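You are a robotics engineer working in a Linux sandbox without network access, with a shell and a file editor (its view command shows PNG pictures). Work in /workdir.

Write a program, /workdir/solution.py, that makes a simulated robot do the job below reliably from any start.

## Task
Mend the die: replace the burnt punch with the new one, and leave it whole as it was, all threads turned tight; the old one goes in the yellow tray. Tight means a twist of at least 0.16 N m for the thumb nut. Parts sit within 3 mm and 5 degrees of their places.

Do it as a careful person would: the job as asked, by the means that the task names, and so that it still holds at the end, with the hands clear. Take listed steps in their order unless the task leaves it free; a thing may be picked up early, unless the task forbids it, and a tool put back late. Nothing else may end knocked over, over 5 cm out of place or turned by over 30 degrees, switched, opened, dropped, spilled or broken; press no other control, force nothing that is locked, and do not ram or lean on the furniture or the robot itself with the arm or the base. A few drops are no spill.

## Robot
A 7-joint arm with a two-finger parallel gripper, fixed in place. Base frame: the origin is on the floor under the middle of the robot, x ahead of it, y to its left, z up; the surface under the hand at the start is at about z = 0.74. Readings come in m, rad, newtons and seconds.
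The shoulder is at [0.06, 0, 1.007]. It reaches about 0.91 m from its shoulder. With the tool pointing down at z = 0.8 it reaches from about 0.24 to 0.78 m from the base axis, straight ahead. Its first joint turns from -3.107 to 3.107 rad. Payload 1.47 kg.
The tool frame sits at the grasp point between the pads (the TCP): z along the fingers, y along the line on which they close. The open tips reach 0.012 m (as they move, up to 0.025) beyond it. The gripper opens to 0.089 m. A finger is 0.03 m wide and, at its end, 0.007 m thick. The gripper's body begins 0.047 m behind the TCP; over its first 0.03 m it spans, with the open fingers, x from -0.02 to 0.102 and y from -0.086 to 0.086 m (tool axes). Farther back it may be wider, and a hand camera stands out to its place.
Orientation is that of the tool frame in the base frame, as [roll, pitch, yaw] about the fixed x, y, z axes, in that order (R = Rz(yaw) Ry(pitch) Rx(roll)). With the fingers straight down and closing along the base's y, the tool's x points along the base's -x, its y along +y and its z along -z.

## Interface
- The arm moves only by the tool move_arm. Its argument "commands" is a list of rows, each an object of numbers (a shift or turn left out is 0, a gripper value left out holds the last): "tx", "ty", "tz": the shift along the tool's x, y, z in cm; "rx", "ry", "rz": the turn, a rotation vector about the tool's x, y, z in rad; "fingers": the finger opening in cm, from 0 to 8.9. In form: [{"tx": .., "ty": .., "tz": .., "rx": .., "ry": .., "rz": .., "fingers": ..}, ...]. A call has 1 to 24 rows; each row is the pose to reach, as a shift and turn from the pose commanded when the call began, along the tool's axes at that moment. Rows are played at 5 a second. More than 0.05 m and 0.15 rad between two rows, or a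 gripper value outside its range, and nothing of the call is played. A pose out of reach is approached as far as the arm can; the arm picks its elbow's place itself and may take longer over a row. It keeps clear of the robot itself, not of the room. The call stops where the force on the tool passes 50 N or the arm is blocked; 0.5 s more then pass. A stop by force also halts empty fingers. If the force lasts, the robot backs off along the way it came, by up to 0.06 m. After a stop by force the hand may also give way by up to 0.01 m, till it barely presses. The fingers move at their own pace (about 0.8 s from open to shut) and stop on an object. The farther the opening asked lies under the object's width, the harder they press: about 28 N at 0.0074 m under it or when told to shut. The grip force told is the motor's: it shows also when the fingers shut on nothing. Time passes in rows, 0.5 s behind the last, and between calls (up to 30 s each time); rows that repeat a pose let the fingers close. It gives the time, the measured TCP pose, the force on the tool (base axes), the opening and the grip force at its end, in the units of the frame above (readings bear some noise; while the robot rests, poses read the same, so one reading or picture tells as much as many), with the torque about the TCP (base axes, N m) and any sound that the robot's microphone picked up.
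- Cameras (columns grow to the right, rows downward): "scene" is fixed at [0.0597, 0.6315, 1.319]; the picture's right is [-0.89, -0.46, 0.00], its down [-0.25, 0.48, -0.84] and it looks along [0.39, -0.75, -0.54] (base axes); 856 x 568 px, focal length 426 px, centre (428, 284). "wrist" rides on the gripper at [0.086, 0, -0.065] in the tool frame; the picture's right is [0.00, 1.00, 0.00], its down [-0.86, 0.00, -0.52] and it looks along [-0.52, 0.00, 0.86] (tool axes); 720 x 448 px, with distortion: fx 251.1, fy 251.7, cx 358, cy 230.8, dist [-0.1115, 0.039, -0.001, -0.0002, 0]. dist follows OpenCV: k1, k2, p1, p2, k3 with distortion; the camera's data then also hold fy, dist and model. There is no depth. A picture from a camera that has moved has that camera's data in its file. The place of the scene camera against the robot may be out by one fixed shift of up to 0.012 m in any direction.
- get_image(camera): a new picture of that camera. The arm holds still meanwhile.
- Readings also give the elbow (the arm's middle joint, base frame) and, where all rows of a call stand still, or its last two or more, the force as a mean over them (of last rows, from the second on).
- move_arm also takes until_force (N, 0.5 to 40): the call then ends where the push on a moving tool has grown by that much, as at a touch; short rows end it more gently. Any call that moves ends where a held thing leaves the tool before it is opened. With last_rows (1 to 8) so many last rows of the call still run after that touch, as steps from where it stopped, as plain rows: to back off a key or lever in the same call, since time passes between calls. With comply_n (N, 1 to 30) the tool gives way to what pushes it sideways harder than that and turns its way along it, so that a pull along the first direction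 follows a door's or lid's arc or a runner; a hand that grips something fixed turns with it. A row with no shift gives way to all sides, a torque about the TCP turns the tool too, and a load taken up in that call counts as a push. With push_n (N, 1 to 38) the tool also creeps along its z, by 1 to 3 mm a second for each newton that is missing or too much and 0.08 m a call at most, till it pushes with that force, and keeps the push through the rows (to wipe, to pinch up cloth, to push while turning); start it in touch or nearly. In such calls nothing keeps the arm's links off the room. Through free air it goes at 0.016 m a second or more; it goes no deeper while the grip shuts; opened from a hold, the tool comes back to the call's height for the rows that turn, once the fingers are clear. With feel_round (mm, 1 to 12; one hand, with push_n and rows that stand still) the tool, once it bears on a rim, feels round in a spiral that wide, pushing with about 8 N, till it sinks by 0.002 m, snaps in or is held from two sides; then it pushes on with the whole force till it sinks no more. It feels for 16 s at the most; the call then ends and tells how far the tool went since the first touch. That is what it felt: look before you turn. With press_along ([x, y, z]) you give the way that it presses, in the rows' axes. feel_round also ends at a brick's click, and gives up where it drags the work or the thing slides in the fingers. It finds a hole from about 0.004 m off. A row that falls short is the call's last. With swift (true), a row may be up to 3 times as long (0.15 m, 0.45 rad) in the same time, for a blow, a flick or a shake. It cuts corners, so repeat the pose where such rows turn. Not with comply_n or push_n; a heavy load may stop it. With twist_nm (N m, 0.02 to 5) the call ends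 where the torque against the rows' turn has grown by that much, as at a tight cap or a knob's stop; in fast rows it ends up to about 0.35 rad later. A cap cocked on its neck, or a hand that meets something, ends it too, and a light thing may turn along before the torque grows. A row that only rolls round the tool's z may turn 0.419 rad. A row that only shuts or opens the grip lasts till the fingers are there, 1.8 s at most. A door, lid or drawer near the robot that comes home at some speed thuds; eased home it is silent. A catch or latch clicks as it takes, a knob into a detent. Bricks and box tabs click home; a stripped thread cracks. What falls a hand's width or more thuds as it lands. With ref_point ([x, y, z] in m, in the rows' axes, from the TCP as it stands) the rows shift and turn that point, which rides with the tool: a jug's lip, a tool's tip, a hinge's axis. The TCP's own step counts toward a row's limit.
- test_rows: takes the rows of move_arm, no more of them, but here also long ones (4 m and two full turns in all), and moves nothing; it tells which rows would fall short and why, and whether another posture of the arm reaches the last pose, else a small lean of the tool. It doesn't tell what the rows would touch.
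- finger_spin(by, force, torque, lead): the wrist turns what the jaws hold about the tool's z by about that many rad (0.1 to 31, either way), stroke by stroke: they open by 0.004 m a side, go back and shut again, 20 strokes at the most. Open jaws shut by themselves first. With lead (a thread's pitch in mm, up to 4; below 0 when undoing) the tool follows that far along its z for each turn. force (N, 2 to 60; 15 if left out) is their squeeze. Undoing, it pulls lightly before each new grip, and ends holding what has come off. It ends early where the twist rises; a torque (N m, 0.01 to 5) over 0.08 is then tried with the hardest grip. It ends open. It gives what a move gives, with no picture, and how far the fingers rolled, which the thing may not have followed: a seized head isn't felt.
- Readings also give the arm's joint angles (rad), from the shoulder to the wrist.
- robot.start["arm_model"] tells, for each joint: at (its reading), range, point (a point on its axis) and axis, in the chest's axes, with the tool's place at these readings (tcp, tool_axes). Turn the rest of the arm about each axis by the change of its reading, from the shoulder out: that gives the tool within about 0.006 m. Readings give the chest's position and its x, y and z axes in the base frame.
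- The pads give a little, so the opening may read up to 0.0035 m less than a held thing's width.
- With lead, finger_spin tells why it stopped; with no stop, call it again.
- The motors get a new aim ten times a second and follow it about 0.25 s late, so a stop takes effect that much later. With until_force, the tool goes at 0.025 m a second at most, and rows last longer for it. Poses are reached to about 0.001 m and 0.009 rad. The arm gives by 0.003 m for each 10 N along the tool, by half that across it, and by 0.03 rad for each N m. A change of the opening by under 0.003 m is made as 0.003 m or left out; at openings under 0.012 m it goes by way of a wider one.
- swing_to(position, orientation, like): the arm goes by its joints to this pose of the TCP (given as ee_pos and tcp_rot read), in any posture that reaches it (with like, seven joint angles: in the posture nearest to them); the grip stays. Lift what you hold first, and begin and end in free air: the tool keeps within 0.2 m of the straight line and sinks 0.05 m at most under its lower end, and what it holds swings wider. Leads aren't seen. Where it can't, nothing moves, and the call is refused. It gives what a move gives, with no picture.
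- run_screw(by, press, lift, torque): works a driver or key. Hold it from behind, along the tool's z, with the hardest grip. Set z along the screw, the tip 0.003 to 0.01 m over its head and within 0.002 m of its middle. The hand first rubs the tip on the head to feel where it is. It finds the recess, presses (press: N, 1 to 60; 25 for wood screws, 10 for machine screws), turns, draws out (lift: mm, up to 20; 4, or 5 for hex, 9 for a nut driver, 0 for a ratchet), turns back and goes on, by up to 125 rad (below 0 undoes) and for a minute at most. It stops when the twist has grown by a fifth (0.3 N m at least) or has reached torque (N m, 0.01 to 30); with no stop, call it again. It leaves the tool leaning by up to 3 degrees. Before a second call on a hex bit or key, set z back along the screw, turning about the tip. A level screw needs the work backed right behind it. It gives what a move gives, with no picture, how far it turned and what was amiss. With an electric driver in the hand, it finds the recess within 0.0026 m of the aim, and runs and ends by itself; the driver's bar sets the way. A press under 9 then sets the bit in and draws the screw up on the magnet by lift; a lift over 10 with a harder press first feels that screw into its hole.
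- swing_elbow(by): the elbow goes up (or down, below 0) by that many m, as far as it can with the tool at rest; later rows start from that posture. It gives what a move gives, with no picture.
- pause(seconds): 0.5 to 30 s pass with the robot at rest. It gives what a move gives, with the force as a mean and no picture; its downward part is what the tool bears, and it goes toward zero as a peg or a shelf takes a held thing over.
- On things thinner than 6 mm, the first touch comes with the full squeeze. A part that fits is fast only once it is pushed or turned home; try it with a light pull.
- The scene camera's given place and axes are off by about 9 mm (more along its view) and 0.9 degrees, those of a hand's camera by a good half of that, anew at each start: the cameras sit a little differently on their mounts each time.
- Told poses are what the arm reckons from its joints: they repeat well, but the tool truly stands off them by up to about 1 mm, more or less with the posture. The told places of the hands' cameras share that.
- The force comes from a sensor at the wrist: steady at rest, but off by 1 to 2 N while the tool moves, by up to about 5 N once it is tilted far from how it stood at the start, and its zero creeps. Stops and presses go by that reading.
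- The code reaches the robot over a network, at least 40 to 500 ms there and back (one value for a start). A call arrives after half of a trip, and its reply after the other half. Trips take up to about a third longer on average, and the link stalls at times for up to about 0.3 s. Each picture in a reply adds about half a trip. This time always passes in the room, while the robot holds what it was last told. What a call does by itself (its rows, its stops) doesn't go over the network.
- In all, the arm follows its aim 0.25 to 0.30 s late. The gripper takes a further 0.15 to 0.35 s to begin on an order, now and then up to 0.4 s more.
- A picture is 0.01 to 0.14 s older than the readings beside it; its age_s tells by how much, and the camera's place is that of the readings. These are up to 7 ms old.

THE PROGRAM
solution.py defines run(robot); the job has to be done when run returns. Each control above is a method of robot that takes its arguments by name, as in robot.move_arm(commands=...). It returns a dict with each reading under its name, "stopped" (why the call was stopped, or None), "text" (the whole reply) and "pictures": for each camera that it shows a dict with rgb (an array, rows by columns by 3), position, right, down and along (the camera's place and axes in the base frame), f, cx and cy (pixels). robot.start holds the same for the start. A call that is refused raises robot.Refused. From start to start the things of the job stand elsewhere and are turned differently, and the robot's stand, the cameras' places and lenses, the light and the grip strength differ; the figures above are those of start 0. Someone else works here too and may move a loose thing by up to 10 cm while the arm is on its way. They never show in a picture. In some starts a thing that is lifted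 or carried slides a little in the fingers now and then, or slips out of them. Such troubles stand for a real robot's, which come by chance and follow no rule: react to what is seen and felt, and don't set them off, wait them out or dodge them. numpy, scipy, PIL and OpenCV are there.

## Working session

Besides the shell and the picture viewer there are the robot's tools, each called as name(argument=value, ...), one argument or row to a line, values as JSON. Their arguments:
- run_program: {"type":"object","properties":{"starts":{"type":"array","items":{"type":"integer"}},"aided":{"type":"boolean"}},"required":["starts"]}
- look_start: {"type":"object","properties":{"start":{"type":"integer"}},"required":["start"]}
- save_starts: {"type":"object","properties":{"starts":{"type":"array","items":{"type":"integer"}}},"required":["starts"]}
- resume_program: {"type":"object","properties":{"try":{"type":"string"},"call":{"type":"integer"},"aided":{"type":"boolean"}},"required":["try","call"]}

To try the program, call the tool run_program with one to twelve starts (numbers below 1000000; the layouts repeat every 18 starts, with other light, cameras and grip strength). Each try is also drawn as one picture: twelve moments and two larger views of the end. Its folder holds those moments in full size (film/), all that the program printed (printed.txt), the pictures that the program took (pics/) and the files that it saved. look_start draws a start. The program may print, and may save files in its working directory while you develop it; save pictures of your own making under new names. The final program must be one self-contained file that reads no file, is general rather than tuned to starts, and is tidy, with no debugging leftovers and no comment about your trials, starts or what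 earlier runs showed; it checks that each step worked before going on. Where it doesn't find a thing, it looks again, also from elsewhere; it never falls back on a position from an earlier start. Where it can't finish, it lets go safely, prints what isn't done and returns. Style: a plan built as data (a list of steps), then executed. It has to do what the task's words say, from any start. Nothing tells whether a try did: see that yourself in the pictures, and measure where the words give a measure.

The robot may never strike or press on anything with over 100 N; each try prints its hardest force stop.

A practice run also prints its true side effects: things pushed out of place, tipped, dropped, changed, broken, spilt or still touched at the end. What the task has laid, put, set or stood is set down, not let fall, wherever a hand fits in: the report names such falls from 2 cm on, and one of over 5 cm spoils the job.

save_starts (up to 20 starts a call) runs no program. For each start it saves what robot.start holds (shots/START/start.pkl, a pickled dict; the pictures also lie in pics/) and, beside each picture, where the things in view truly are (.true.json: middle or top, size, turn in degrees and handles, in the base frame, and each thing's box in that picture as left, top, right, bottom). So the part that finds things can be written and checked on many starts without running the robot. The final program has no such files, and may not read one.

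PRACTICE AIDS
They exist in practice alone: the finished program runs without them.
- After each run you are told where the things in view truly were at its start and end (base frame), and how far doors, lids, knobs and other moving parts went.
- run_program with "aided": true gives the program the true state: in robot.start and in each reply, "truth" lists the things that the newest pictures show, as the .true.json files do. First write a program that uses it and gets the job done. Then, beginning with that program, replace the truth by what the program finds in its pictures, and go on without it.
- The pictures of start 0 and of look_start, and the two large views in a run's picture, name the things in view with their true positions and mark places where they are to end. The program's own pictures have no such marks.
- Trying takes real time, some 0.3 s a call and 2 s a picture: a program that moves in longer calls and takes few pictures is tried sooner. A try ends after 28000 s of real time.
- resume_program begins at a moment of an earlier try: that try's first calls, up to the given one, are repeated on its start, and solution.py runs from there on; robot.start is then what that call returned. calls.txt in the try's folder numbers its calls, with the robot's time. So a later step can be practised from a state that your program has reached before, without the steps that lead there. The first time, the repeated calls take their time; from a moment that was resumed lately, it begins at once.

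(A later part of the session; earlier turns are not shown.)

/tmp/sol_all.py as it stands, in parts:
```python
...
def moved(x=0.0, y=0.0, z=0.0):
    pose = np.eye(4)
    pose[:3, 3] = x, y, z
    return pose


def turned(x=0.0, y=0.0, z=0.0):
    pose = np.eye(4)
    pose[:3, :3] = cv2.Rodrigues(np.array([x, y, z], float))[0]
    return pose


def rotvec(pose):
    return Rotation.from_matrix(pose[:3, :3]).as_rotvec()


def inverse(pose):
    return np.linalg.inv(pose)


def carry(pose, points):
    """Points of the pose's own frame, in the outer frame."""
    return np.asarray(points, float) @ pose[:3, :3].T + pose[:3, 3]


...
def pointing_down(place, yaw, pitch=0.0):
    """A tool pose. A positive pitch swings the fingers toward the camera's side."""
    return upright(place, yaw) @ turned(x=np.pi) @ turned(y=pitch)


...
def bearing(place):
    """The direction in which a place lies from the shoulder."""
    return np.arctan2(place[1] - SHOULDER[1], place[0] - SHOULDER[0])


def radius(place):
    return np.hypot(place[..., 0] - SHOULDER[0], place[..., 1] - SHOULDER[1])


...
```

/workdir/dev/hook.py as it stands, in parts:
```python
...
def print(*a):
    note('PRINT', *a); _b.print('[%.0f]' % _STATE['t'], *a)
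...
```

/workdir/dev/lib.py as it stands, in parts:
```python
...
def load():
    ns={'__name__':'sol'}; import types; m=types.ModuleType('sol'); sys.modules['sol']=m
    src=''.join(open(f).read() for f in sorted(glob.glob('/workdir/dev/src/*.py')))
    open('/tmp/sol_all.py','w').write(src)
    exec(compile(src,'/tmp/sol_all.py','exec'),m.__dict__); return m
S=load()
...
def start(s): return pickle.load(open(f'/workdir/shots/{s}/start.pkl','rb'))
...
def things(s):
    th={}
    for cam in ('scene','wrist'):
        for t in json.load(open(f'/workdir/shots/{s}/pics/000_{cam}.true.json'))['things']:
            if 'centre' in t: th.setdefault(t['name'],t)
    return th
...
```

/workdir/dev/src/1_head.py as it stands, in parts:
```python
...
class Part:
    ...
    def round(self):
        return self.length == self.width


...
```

```bash
cd /workdir; sed -n 291,700p dev/src/5_job.py
```

```text
        return min(options, key=lambda option: option[0])[1] if options else None

    @staticmethod
    def righted(shape, in_hand):
        """For a fallen part so held, its own frame in the tool's if it can be stood up; else None."""
        if shape.length != HEAD:
            return None
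        part = replace(shape, length=shape.width, height=HEAD + shape.shank)
        own = in_hand @ on_its_side(part)[1]
        return own if own[2, 2] < -np.cos(0.75) else None

    # ------------------------------------------------------------ handling

    def lower_to(self, tool):
        """Down to a hold. Fingers that meet something just short of it stay a little higher."""
        arm = self.arm
        arm.go(at_height(tool, arm.aim[2, 3]))
        free = arm.force[2]
        arm.creep(tool[2, 3], force=5, step=0.004)
        if arm.pose[2, 3] > tool[2, 3] + 0.004:
            raise Trouble('the fingers met something on their way down')
        if arm.force[2] > free + 1.5:
            arm.go(at_height(arm.aim, arm.pose[2, 3] + 0.0025))

    def grip(self, part):
        self.arm.fingers(0)
        if abs(self.arm.opening - part.width) > 0.003:
            self.arm.fingers(part.width + 0.018)
            raise Trouble(f'the fingers did not close on the {part.name}')
        self.arm.held = part

    def release(self, gap=0.014):
        part, self.arm.held = self.arm.held, None
        self.arm.fingers(part.width + gap)

    def confirm(self, seen):
        """Makes sure that a sighted part has not been moved meanwhile."""
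        if seen.view is None:
            return
        view, shape = self.look(), seen.shape
        if shape.sharp and not shape.round:
            pose, met = fit(view, shape, seen.pose, 'x y yaw')
            there = met > 0.3 and distance(pose, seen.pose) < 0.003
        else:
            found = spot(view, shape, seen.pose[2, 3], place_of(seen.pose), 0.02, 0.3)
            there = bool(found) and distance(found[0][0], seen.pose) < (0.007 if shape.sharp else 0.012)
        if not there:
            raise Trouble(f'the {shape.name} is not where it was')

    def take(self, part, seen, tool):
        """Grips a sighted part and draws it straight up."""
        arm, shape, pose = self.arm, seen.shape, seen.pose
        self.travel(moved(z=0.04) @ tool, fingers=shape.width + 0.018)
        self.confirm(seen)
        self.lower_to(tool)
        self.confirm(seen)
        self.grip(part)
        self.in_hand = between_pads(shape, inverse(arm.pose) @ pose)
        self.fitted.discard(part)
        if arm.creep(tool[2, 3] + (0.042 if self.over_die(pose) else 0.015), force=20, step=0.005):
            arm.creep(tool[2, 3], force=20)
            self.release()
            self.last[part] = pose
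            raise Trouble(f'the {part.name} is stuck')

    def drag(self, seen):
        """Draws a part that lies too close to the die away from it, under the fingertips."""
        x, y, _ = carry(inverse(self.die), place_of(seen.pose))
        away = self.die[:3, :3] @ (x - np.clip(x, -POST, POST), y, 0)
        top = carry(seen.pose, (0, 0, seen.shape.height * (2 if seen.shape.length == HEAD else 1)))
        tool = min((pointing_down(top, yaw, pitch) @ moved(z=-FINGER_TIP)
                    for yaw in np.arange(24) * np.pi / 12 for pitch in (0, -0.15, -0.3)),
                   key=lambda tool: self.strain(tool, 0.0) + np.linalg.norm(yaw_and_lean(tool)[1]))
        if self.over_die(seen.pose) or self.strain(tool, 0.0) > 2:
            raise Trouble(f'the {seen.shape.name} lies where the hand cannot get at it')
        self.travel(moved(z=0.02) @ tool, fingers=0.0)
        self.arm.creep(tool[2, 3] - 0.01, force=10)
        self.arm.go(moved(*(0.05 * away / np.linalg.norm(away))) @ self.arm.aim, step=0.008)

    def fetch(self, part, goals, pitches=(0.0,)):
        """Picks a part up from wherever it is, in a hold that suits one of the goals. A part that
        lies badly is first brought to a free place and stood up."""
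        for _ in range(ATTEMPTS):
            seen = Sighting(part, self.home(part)) if part in self.fitted else self.find(part)
            tool = self.best_hold(seen, pitches, goals) if seen.shape is part else None
            if tool is not None:
                if seen.pose[2, 3] < self.bench + 0.002 and part not in self.berth:
                    self.berth[part] = seen.pose
                return self.take(part, seen, tool)
            tool = self.best_hold(seen, np.linspace(-0.3, RIGHTING_PITCH, 9) if part.round else pitches)
            if tool is None:
                self.drag(seen)
            else:
                self.free_place(part)
                self.take(part, seen, tool)
                self.lay_aside(seen.shape)
        raise Trouble(f'no hold was found on the {part.name}')

    def bring(self, goals, above):
        """Takes the held part to a height over the handiest goal. Gives the tool's pose at that goal."""
        arm = self.arm
        goal = min(goals, key=lambda goal: self.strain(goal @ inverse(self.in_hand), arm.held.width + 0.014)
                   + 0.1 * abs(roll_of(goal @ inverse(self.in_hand)) - roll_of(arm.aim)) + 10 * distance(goal, goals[0]))
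        self.travel(moved(z=above + 0.012) @ goal @ inverse(self.in_hand))
        return goal @ inverse(self.in_hand)

    def set_down(self, tool):
        """Lowers the held part till the ground bears it, and lets go."""
        arm = self.arm
        if not (arm.creep(tool[2, 3] + 0.008, force=4, step=0.004) or arm.creep(tool[2, 3] - 0.015, force=4)):
            raise Trouble(f'the {arm.held.name} found no ground')
        self.last[arm.held] = upright(place_of(at_height(tool @ self.in_hand, self.bench)))
        self.release()
        arm.go(moved(z=0.035) @ arm.aim, step=0.02)

    def berth_poses(self, part):
        return spun(self.berth[part], 12 if part.round else 2)

    def lay_aside(self, shape=None):
        """Sets the held part down at its berth. A fallen one is stood up if the hold allows it, and
        else laid so that the next hold will."""
        part = self.arm.held
        goals = self.berth_poses(part)
        if shape is not None and shape is not part:
            own = self.righted(shape, self.in_hand)
            if own is None:
                goals.sort(key=lambda goal: self.strain(goal @ grasp(shape, np.pi, RIGHTING_PITCH), 0.04)
                           + self.strain(goal @ inverse(self.in_hand), 0.04))
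                goals = goals[:1]
            else:
                self.in_hand = own
        self.set_down(self.bring(goals, 0.015))

    def recover(self):
        """After a step that failed: notes where a part was lost, or lays aside the one still held."""
        part = self.arm.held
        if self.arm.has_lost_hold():
            self.last[part], self.arm.held = self.arm.pose, None
        elif part in self.fitted:
            self.release()
        elif part is not None:
            if part not in self.berth:
                self.free_place(part)
            self.lay_aside()

    # ------------------------------------------------------------ the plates and the punches

    def take_off(self, part):
        if part not in self.berth:
            self.free_place(part)
        if part.along and part in self.fitted:
            self.unscrew(part)
        else:
            self.fetch(part, self.berth_poses(part))
        self.lay_aside()

    def put_in(self, part):
        """Lowers a plate over the posts, or the new punch into its socket, and feels that it is down."""
        arm, goals = self.arm, spun(self.home(part), 2)
        self.fetch(part, goals, np.arange(-0.2, 0.41, 0.05) if part.round else (0.0,))
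        above = (PUNCH_PLATE_TOP if part.round else STUD_TOP) - part.seat
        tool = self.bring(goals, above)
        for shift in [np.zeros(3), *ring(0, 0, 0.002, 6)[0]]:
            arm.go(moved(*shift) @ at_height(tool, arm.aim[2, 3]))
            arm.creep(tool[2, 3] - 0.004, force=8)
            if arm.pose[2, 3] < tool[2, 3] + 0.008:
                break
            arm.creep(tool[2, 3] + above + 0.012, force=20, step=0.005)
        else:
            raise Trouble(f'the {part.name} did not go home')
        self.release()
        self.last[part] = self.home(part)
        arm.go(moved(z=0.035) @ arm.aim, step=0.02)
        self.feel_seated(part)
        self.fitted.add(part)
        self.last.pop(part)

    def in_tray(self, tray):
        """Whether something dark of a punch's size shows in the tray."""
        cells = grid(place_of(tray.pose), 0.08, 0.001)
        local = np.abs(carry(inverse(tray.pose), np.dstack([cells, np.zeros(cells.shape[:2])])))
        inner = (local[..., 0] < TRAY.length / 2 - 0.004) & (local[..., 1] < TRAY.width / 2 - 0.004)
        return np.sum(tray.view.map(tray.view.colour['brown'], cells, self.bench + TRAY.height) * inner) > 200

    def discard_old_punch(self):
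        tray = self.find(TRAY)
        if OLD_PUNCH not in self.fitted and self.in_tray(tray):
            return
        goals = [upright(carry(tray.pose, (x, y, TRAY_FLOOR)), bearing(place_of(tray.pose)) + turn)
                 for x, y in ((0, 0), (-0.025, 0), (0.025, 0), (0, -0.012), (0, 0.012)) for turn in np.arange(-4, 5) * 0.3]
        self.fetch(OLD_PUNCH, goals, np.arange(0, 0.61, 0.05))
        tool = self.bring(goals, TRAY.height)
        if not spot(self.look(), TRAY, self.bench, place_of(tray.pose), 0.012, 0.4):
            raise Trouble('the tray is not where it was')
        self.set_down(tool)
        if not self.in_tray(self.find(TRAY)):
            raise Trouble('the burnt punch is not in the tray')

    # ------------------------------------------------------------ the nuts

    def nut_hold(self, nut):
        """The nut's home, turned to face outward, and the pitch with which the arm reaches over it."""
        place = place_of(self.home(nut))
        home = upright(place, bearing(place))
        for pitch in np.arange(0, 0.2, 0.005):
            if span(moved(z=0.016) @ home @ grasp(nut, 0, pitch)) <= SPAN:
                return home, pitch
        raise Trouble(f'the {nut.name} is out of reach')

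    def nut_is_fast(self):
        """A light pull on the gripped nut."""
        return self.arm.creep(self.arm.aim[2, 3] + 0.005, force=4, step=0.001)

    def unscrew(self, nut):
        """Turns a nut off its stud, stroke by stroke, and ends holding it."""
        arm = self.arm
        home, pitch = self.nut_hold(nut)
        seat = home @ grasp(nut, 0, pitch)
        self.travel(moved(z=0.03) @ seat @ turned(z=MAX_ROLL), fingers=nut.width + 0.014)
        self.lower_to(seat @ turned(z=MAX_ROLL))
        for stroke in range(1, 15):
            place = place_of(seat) + (0, 0, min(stroke * 2 * MAX_ROLL * THREAD_LEAD, STUD_TOP - nut.seat + 0.001))
            self.grip(nut)
            arm.roll(-2 * MAX_ROLL, place)
            self.fitted.discard(nut)
            if not self.nut_is_fast():
                self.in_hand = inverse(grasp(nut, 0))
                return
            self.fitted.add(nut)
            self.release(0.008)
            arm.roll(2 * MAX_ROLL, place)
        raise Trouble(f'the {nut.name} does not come off')

    def start_nut(self, nut):
        """Sets a nut on its stud and turns it till the thread takes."""
        arm = self.arm
        home, pitch = self.nut_hold(nut)
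        goal = moved(z=STUD_TOP - nut.seat) @ home
        self.fetch(nut, (), (pitch,))
        tool = self.bring([goal], 0.0)
        if not arm.creep(tool[2, 3] - 0.004, force=4, step=0.001):
            raise Trouble('the stud was not felt')
        arm.roll(MAX_ROLL, place_of(at_height(tool, arm.pose[2, 3] - 0.001)), twist_nm=0.1)
        if not self.nut_is_fast():
            raise Trouble(f'the thread of the {nut.name} did not take')
        self.release(0.008)
        self.fitted.add(nut)
        self.last.pop(nut)

    def tighten(self, nut):
        """Runs a started nut down, then turns it in small steps till the twist is reached."""
        arm = self.arm
        home, pitch = self.nut_hold(nut)
        seat = home @ grasp(nut, 0, pitch)
        rise = STUD_TOP - nut.seat - 0.001
        self.travel(moved(z=rise + 0.03) @ seat @ turned(z=-MAX_ROLL), fingers=nut.width + 0.014)
        self.lower_to(moved(z=rise) @ seat @ turned(z=-MAX_ROLL))
        for _ in range(14):
            turn, rate = (2 * MAX_ROLL, 0.41) if rise > 0.0015 else (3.4, 0.15)
            rise = max(0.0, rise - turn * THREAD_LEAD)
            self.grip(nut)
            seated = arm.roll(turn, place_of(seat) + (0, 0, rise), rate, twist_nm=0.1)
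            self.release(0.008)
            if seated:
                break
            arm.roll(-turn, place_of(seat) + (0, 0, rise))
        arm.go(seat @ turned(z=-0.9))
        zero = arm.twist
        self.grip(nut)
        for _ in range(15):
            arm.roll(0.12, place_of(seat), rate=0.04)
            if arm.twist - zero > TIGHT:
                break
        else:
            raise Trouble(f'the {nut.name} does not get tight')
        self.release()
        self.feel_seated(nut)

    def withdraw(self):
        self.travel(at_height(self.arm.aim, self.bench + 0.32))


PLAN = [
    ('find the die', Job.find_die),
    ('feel its height', Job.feel_height),
    ('calibrate the camera', Job.calibrate),
    ('find the new punch', Job.find, NEW_PUNCH),
    ('find the tray', Job.find, TRAY),
    ('take off the right thumb nut', Job.take_off, RIGHT_NUT),
    ('take off the left thumb nut', Job.take_off, LEFT_NUT),
    ('take off the top plate', Job.take_off, PLATE),
    ('take off the backing bar', Job.take_off, BAR),
    ('find the burnt punch', Job.find_burnt_punch),
    ('put the burnt punch in the tray', Job.discard_old_punch),
    ('put the new punch in', Job.put_in, NEW_PUNCH),
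    ('put the backing bar back', Job.put_in, BAR),
    ('put the top plate back', Job.put_in, PLATE),
    ('start the left thumb nut', Job.start_nut, LEFT_NUT),
    ('turn the left thumb nut tight', Job.tighten, LEFT_NUT),
    ('start the right thumb nut', Job.start_nut, RIGHT_NUT),
    ('turn the right thumb nut tight', Job.tighten, RIGHT_NUT),
    ('see that the burnt punch is still in the tray', Job.discard_old_punch),
]


def attempt(job, name, action, *arguments):
    """Does one step, again from its beginning whenever it fails. Tells whether it was done."""
    for _ in range(ATTEMPTS):
        try:
            job.recover()
            action(job, *arguments)
            return True
        except (Trouble, job.robot.Refused) as trouble:
            print(f'{name}: {trouble}')
    return False


def run(robot):
    job = Job(robot)
    for number, step in enumerate(PLAN):
        if not attempt(job, *step):
            print('Not done: ' + '; '.join(name for name, *_ in PLAN[number:]) + '.')
            break
    else:
        print('The die is mended.')
    attempt(job, 'withdraw', Job.withdraw)
```

```bash
cd /workdir/dev; cat hook.py drop.py build.sh lib.py; python -c "
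import pickle
s=pickle.load(open('../shots/0/start.pkl','rb'))
import pprint; pprint.pprint(s['arm_model'])"
```

```text
# ======== development hook (not part of the final program)
import pickle as _pickle, time as _time, builtins as _b
_LOG = []
_NOTES = open('notes.txt', 'w')
np.set_printoptions(linewidth=250, suppress=True)
_STATE = {'t': 0.0, 'job': None}
def note(*a):
    _b.print('[%4.0f #%d]' % (_STATE['t'], len(_LOG)), *a, file=_NOTES, flush=True)
def print(*a):
    note('PRINT', *a); _b.print('[%.0f]' % _STATE['t'], *a)
def _short(a):
    if isinstance(a, Part): return a.name + ('(side)' if a.length == HEAD else '')
    if isinstance(a, Sighting): return '<%s %s %.2f>' % (_short(a.shape), _short(a.pose), a.score)
    if isinstance(a, np.ndarray) and a.shape == (4, 4):
        return '%s/%s' % (np.round(a[:3, 3], 4), np.round(np.degrees(Rotation.from_matrix(a[:3, :3]).as_euler('xyz')), 1))
    if isinstance(a, (float, np.floating)): return '%.4f' % a
    if isinstance(a, list): return '[' + ', '.join(_short(x) for x in a[:4]) + ']'
    if isinstance(a, (bool, np.bool_, str, type(None))): return str(a)
    return '.'
def _trace(cls, name, extra=None, args=1):
    f = cls.__dict__[name]
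    def g(self, *a, **k):
        r = f(self, *a, **k)
        note('  ', name, *[_short(x) for x in a if not isinstance(x, View)][:args], '->', _short(r), extra(self) if extra else '')
        return r
    setattr(cls, name, g)
def _truth_in_hand(job):
    part = job.arm.held; out = ''
    for t in _LOG[-1][2].get('truth', []):
        if 'centre' in t and part.name.split()[-1] in t['name']:
            c = carry(inverse(job.arm.pose), t['centre']) - carry(job.in_hand, (0, 0, part.height / 2))
            if np.linalg.norm(c) < 0.03: out += ' TRUE off %s tilt %s' % (np.round(c * 1000, 1), t.get('tilt'))
    return out
_trace(Job, 'sight'); _trace(Job, 'find'); _trace(Job, 'best_hold'); _trace(Job, 'drag'); _trace(Job, 'touch'); _trace(Job, 'in_tray', args=0)
_trace(Job, 'free_place', lambda j: {p.name: np.round(carry(inverse(j.die), place_of(b))[:2], 3).tolist() for p, b in j.berth.items()})
_trace(Job, 'bring', lambda j: _short(j.in_hand), 0)
_trace(Job, 'release', lambda j: 'z %.4f' % j.arm.pose[2, 3], 0); _trace(Job, 'nut_is_fast', args=0)
_trace(Arm, 'unwind', lambda a: np.round(a.joints, 2))
_roll = Arm.roll
def _r(self, angle, place, rate=0.41, **o):
    r = _roll(self, angle, place, rate, **o)
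    if r or rate < 0.1: note('     roll %.2f' % angle, r, 'twist %.2f' % self.twist, 'j7', self.joints[6])
    return r
Arm.roll = _r
_attempt = attempt
def attempt(job, name, *a):
    _STATE['job'] = job; _STATE['step'] = name; note('==', name); r = _attempt(job, name, *a)
    if name.startswith('calib') and r:
        m = inverse(job.told_mount) @ job.mount
        note('calib', np.round(np.r_[place_of(m), rotvec(m)] * 1000, 2), np.round([carry(job.home(n), (0, 0, HEAD)) for n in (RIGHT_NUT, LEFT_NUT)], 4).tolist(), 'gap')
    return r
class _Spy:
    def __init__(self, robot):
        self._r = robot; self.start = robot.start; self.Refused = robot.Refused
        self._keep('start', {}, robot.start)
    def _keep(self, name, kw, r):
        k = {a: b for a, b in r.items() if a != 'pictures'}
        k['pictures'] = {c: {a: (b if a != 'rgb' else cv2.imencode('.png', b)[1]) for a, b in p.items()} for c, p in (r.get('pictures') or {}).items() if c == 'wrist'}
        _LOG.append((name, kw, k))
        _STATE['t'] = r.get('time', _STATE['t'])
        if r.get('stopped') and not any(w in str(r['stopped']) for w in ('grew', 'grown', 'as was asked')): note('STOP', r['stopped'], r['ee_pos'])
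        if 'heard' in r.get('text', ''): note('HEARD', [l for l in r['text'].split('\n') if 'heard' in l])
    def __getattr__(self, name):
        f = getattr(self._r, name)
        def call(**kw):
            if name == 'move_arm' and 'DROP' in globals(): return DROP(self, f, kw)
            r = f(**kw); self._keep(name, kw, r); return r
        return call
_run = run
def run(robot):
    t = _time.time()
    try:
        _run(_Spy(robot))
    finally:
        _pickle.dump(_LOG, open('log.pkl', 'wb'))
        note('real time %.0f' % (_time.time() - t))


# ======== development only: drops held parts on purpose, to practise the recovery
_D = {'rng': None, 'done': set(), 'left': None, 'key': None}
def DROP(spy, f, kw):
    job, step = _STATE['job'], _STATE.get('step')
    def real(**k):
        r = f(**k); spy._keep('move_arm', k, r); return r
    if _D['rng'] is None:
        _D['rng'] = np.random.default_rng(int(np.sum(spy.start['pictures']['wrist']['rgb']) % 100003) + DROP_SEED)
    held = job.arm.held
    rows = kw['commands']
    if held is None or held in job.fitted or step in _D['done'] or 'fingers' in rows[0] or kw.get('until_force') in (4, 8) or 'twist_nm' in kw or 'tight' in step:
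        return real(**kw)
    if _D['key'] != step:
        _D['key'] = step
        chance = [p for word, p in DROP_CHANCE.items() if word in step]
        if not chance or _D['rng'].random() > chance[0]:
            _D['done'].add(step); return real(**kw)
        _D['left'] = int(_D['rng'].integers(*DROP_ROWS))
    if _D['left'] >= len(rows):
        _D['left'] -= len(rows); return real(**kw)
    k = _D['left']; _D['done'].add(step)
    cut = [dict(r) for r in rows[:k + 3]]
    for r in cut[k:]: r['fingers'] = 100 * held.width + 1.2
    real(**dict(kw, commands=cut))
    real(commands=[{'fingers': 100 * held.width + 1.2}] * 3)
    r = real(commands=[{'fingers': 0}] * 2)
    note('DROPPED', held.name, 'die frame', np.round(carry(inverse(job.die), r['ee_pos']), 3), 'opening', r['opening'])
    return dict(r, stopped='stopped: test')
#!/bin/bash
# build.sh [extra line] [drop]
cd /workdir; cat dev/src/*.py > solution.py; [ -n "$1" ] && echo "$1" >> solution.py; cat dev/hook.py >> solution.py; [ -n "$2" ] && cat dev/drop.py >> solution.py; python -m py_compile solution.py && wc -l solution.py
import glob,os,sys,json,pickle,numpy as np,cv2
np.set_printoptions(precision=4,suppress=True,linewidth=200)
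def load():
    ns={'__name__':'sol'}; import types; m=types.ModuleType('sol'); sys.modules['sol']=m
    src=''.join(open(f).read() for f in sorted(glob.glob('/workdir/dev/src/*.py')))
    open('/tmp/sol_all.py','w').write(src)
    exec(compile(src,'/tmp/sol_all.py','exec'),m.__dict__); return m
S=load()
def tool_of(r):
    T=S.moved(*r['ee_pos']); T[:3,:3]=S.Rotation.from_euler('xyz',r['tcp_rot']).as_matrix(); return T
def start(s): return pickle.load(open(f'/workdir/shots/{s}/start.pkl','rb'))
def told_mount(st): return S.inverse(tool_of(st))@S.told_camera(st['pictures']['wrist'])
def things(s):
    th={}
    for cam in ('scene','wrist'):
        for t in json.load(open(f'/workdir/shots/{s}/pics/000_{cam}.true.json'))['things']:
            if 'centre' in t: th.setdefault(t['name'],t)
    return th
import re
class Run:
    def __init__(s,name):
        s.dir=glob.glob(f'/workdir/runs/{name}*')[0] if not os.path.isdir(f'/workdir/runs/{name}') else f'/workdir/runs/{name}'
        s.log=pickle.load(open(s.dir+'/log.pkl','rb')); s.txt=open(s.dir+('/notes.txt' if os.path.exists(s.dir+'/notes.txt') else '/printed.txt')).read()
        st=s.log[0][2]; s.told=S.inverse(tool_of(st))@S.told_camera(st['pictures']['wrist']) if st['pictures'] else None
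        m=re.search(r'calib \[([^\]]*)\]',s.txt); s.mount=s.told
        if m:
            x=np.array(m.group(1).split(),float)/1000; s.mount=s.told@S.moved(*x[:3])@S.turned(*x[3:6])
            s.nuts=np.array(eval(re.search(r'(\[\[.*\]\]) gap',s.txt).group(1))); s.bench=s.nuts[0,2]-0.16
        s.pics=[i for i,l in enumerate(s.log) if l[2]['pictures']]
    def reading(s,i):
        while 'opening' not in s.log[i][2]: i-=1
        return s.log[i][2]
    def picture(s,i):
        p=dict(s.log[i][2]['pictures']['wrist']); p['rgb']=cv2.imdecode(p['rgb'],1); return p
    def bgr(s,i): return s.picture(i)['rgb'][:,:,::-1].copy()
    def view(s,i): return S.View(s.picture(i),s.told,s.mount,s.reading(i)['opening'])
    def truth(s,i,name): return [t for t in s.log[i][2].get('truth',[]) if t['name']==name and 'centre' in t]
def overlay(run,i,part,pose,size=50,scale=5):
    v=run.view(i); im=run.bgr(i); c=v.project(S.carry(pose,(0,0,part.height))).astype(int)
    x0,y0=c[0]-size,c[1]-size; im=cv2.copyMakeBorder(im,200,200,200,200,0)[y0+200:y0+200+2*size,x0+200:x0+200+2*size]
    im=cv2.resize(im,None,fx=scale,fy=scale,interpolation=cv2.INTER_CUBIC)
    pts,_=S.outline(part,S.carry(S.inverse(pose),S.place_of(v.camera)))[:2]
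    for p in v.project(S.carry(pose,pts)): cv2.circle(im,tuple(np.rint((p-[x0,y0]+.5)*scale-.5).astype(int)),1,(0,0,255),-1)
    cv2.putText(im,'%s #%d'%(run.dir.split('/')[-1],i),(3,14),0,0.45,(0,255,255)); return im
def sheet(ims,cols,out):
    h=max(i.shape[0] for i in ims); w=max(i.shape[1] for i in ims)
    ims=[cv2.copyMakeBorder(i,0,h-i.shape[0],0,w-i.shape[1],0) for i in ims]
    while len(ims)%cols: ims.append(ims[0]*0)
    cv2.imwrite('/workdir/v/'+out,np.vstack([np.hstack(ims[i:i+cols]) for i in range(0,len(ims),cols)]))
def pics(run,idx,cols=3,scale=0.8,out='p.png'):
    ims=[]
    for i in idx:
        im=cv2.resize(run.bgr(i),None,fx=scale,fy=scale,interpolation=cv2.INTER_AREA); cv2.putText(im,'#%d'%i,(3,16),0,0.6,(0,255,255),2); ims.append(im)
    sheet(ims,cols,out)
def calls(r,a,b,text=False):
    for i in range(a,min(b,len(r.log))):
        n,kw,k=r.log[i]
        if n=='get_image': print(i,'pic'); continue
        rows=kw.get('commands',[]); last=rows[-1] if rows else {}
        print(i,n,len(rows),'last',np.round([last.get(x,0) for x in('tx','ty','tz','rx','ry','rz')],2),{a:b for a,b in kw.items() if a!='commands'},'t',k['time'],k['ee_pos'],k['tcp_rot'],'F',k['ft_force'],'op',k['opening'],k['joint angles'],(k['stopped'] or '')[:60])
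        if text: print('      ',' | '.join(l for l in k['text'].split('\n') if not l.startswith(('chest','elbow','time','ee_pos','tcp_rot','ft_f','wrist_t','opening','finger_f','joint a'))))
def job_for(r,i=None):
    j=S.Job.__new__(S.Job); j.bench=getattr(r,'bench',0.74); j.fitted=set(); j.last={}; j.socket=-S.SOCKET
    if hasattr(r,'nuts'): j.set_die(list(r.nuts))
    return j
def crop(r,i,P,size=40,scale=3,text=''):
    c=r.view(i).project(np.array(P)).astype(int); im=cv2.copyMakeBorder(r.bgr(i),300,300,300,300,0)
    c=np.clip(c,-200,900); im=cv2.resize(im[c[1]+300-size:c[1]+300+size,c[0]+300-size:c[0]+300+size],None,fx=scale,fy=scale,interpolation=cv2.INTER_CUBIC)
    cv2.putText(im,'%s #%d'%(r.dir.split('start')[-1],i),(3,14),0,0.45,(0,255,255)); cv2.putText(im,text,(3,30),0,0.45,(0,255,255)); return im
{'at': [-0.92118, -0.17698, -0.01396, 1.87361, -0.00209, 1.44548, 2.20767],
 'axis': [[0.0, 0.0, 1.0],
          [0.7963, 0.6049, 0.0],
          [-0.1065, 0.1402, 0.9844],
          [0.8045, 0.594, 0.0024],
          [0.5896, -0.7979, -0.1255],
          [0.8043, 0.5942, 0.0003],
          [0.0, 0.0006, -1.0]],
 'point': [[0.06, 0.0, 0.0],
           [0.06, 0.0, 0.0],
           [0.0288, 0.0411, 0.2884],
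           [0.0595, -0.0005, 0.2977],
           [0.267, -0.2817, 0.3316],
           [0.267, -0.2817, 0.3316],
           [0.3122, -0.3428, 0.2345]],
 'range': [[-3.05433, 3.05433],
           [-2.02458, 2.05949],
           [-3.05433, 3.05433],
           [-0.05236, 3.15905],
           [-3.05433, 3.05433],
           [-1.65806, 3.10669],
           [-3.05433, 3.05433]],
 'slides': [False, False, False, False, False, False, False],
 'tcp': [0.3122, -0.3427, 0.0847],
 'tool_axes': [[-1.0, 0.0005, 0.0], [0.0005, 1.0, 0.0006], [0.0, 0.0006, -1.0]]}
```

```bash
cd /workdir/dev; cp -r src old/src_v3; cat > kin.py <<'E'
from lib import *
from scipy.optimize import least_squares
M=start(0)['arm_model']; AT=np.array(M['at']); AX=np.array(M['axis']); PT=np.array(M['point'])+[0,0,1.007]
T0=np.eye(4); T0[:3,3]=np.array(M['tcp'])+[0,0,1.007]; T0[:3,:3]=S.Rotation.from_matrix(np.array(M['tool_axes']).T).as_matrix()
def fk(q):
    G=np.eye(4); pts=[]
    for a,p,d in zip(AX,PT,np.array(q)-AT):
        pts.append(S.carry(G,p))
        G=G@S.moved(*p)@S.turned(*(a/np.linalg.norm(a)*d))@S.moved(*(-p))
    return G@T0,np.array(pts)
def ik(T,like):
    def f(q):
        E=S.inverse(T)@fk(q)[0]
        return np.r_[E[:3,3]*1000,S.rotvec(E)*300,(q-like)*0.05]
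    r=least_squares(f,like); return r.x,np.abs(r.fun[:6]).max()
E
cat > t.py <<'E'
from kin import *
for r in (0.50,0.56,0.62,0.68):
  for off in (0,0.2,0.45):
    T=S.pointing_down((0.06+r-0.01,0,0.74+0.158),off,np.pi/2)
    q,e=ik(T,np.array([0,0.3,0,1.0,0,-1.0,0]))
    P=fk(q)[1]
    print(r,off,np.round(q,2),round(e,2),'elbow',P[3],'wrist',P[5]-[0.06,0,0.74])
for s in range(18):
    th=things(s)
    p=np.array(th['blue top plate']['centre']); t=th.get('yellow tray')
    print(s, round(S.radius(p),3), th['blue top plate'].get('turn'), round(np.degrees(S.bearing(p))), t and round(S.radius(np.array(t['centre'])),3))
E
python t.py
```

```text
0.5 0 [-0.    0.8  -0.    2.57  0.   -1.8   0.  ] 0.0 elbow [0.3071 0.     1.173 ] wrist [ 0.2431 -0.      0.082 ]
0.5 0.2 [-0.08  0.81 -0.09  2.55 -0.35 -1.79 -0.01] 0.0 elbow [ 0.3063 -0.0251  1.1723] wrist [ 0.2479 -0.0482  0.082 ]
0.5 0.45 [-0.18  0.82 -0.18  2.44 -0.76 -1.74  0.02] 0.0 elbow [ 0.3046 -0.0536  1.1679] wrist [ 0.2684 -0.1087  0.082 ]
0.56 0 [-0.    0.82 -0.    2.39  0.   -1.64  0.  ] 0.0 elbow [0.3098 0.     1.169 ] wrist [ 0.3031 -0.      0.082 ]
0.56 0.2 [-0.09  0.83 -0.07  2.36 -0.33 -1.63  0.03] 0.0 elbow [ 0.3097 -0.0254  1.1671] wrist [ 0.3086 -0.0516  0.082 ]
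0.56 0.45 [-0.18  0.86 -0.15  2.23 -0.72 -1.61  0.12] 0.0 elbow [ 0.3108 -0.0528  1.1584] wrist [ 0.3316 -0.1155  0.0825]
0.62 0 [-0.    0.87 -0.    2.19  0.   -1.49  0.  ] 0.0 elbow [0.3173 0.     1.1567] wrist [ 0.3631 -0.      0.082 ]
0.62 0.2 [-0.09  0.88 -0.06  2.16 -0.33 -1.48  0.08] 0.0 elbow [ 0.3176 -0.0261  1.1539] wrist [ 0.3692 -0.0547  0.0822]
0.62 0.45 [-0.18  0.93 -0.13  2.01 -0.7  -1.48  0.21] 0.0 elbow [ 0.3205 -0.0533  1.1408] wrist [ 0.3947 -0.1219  0.0837]
0.68 0 [-0.    0.94 -0.    1.96  0.   -1.34  0.  ] 0.0 elbow [0.3279 0.     1.1369] wrist [ 0.4231 -0.      0.082 ]
0.68 0.2 [-0.09  0.96 -0.04  1.92 -0.33 -1.33  0.12] 0.0 elbow [ 0.3284 -0.0275  1.1328] wrist [ 0.4298 -0.0578  0.0825]
0.68 0.45 [-0.18  1.03 -0.11  1.74 -0.7  -1.34  0.32] 0.0 elbow [ 0.3322 -0.0549  1.1144] wrist [ 0.458  -0.1287  0.0857]
0 0.601 None -26 None
1 0.651 None 4 0.64
2 0.6 None 24 None
3 0.629 None 18 None
4 0.651 None 4 None
5 0.675 None -37 None
6 0.675 None -37 None
7 0.616 None 13 None
8 0.57 None -40 None
9 0.619 None -41 None
10 0.665 None 12 None
11 0.6 None 24 None
12 0.557 None 9 0.584
13 0.666 None 26 None
14 0.675 None -37 None
15 0.684 None -33 None
16 0.635 None -32 None
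17 0.6 None 24 None
```

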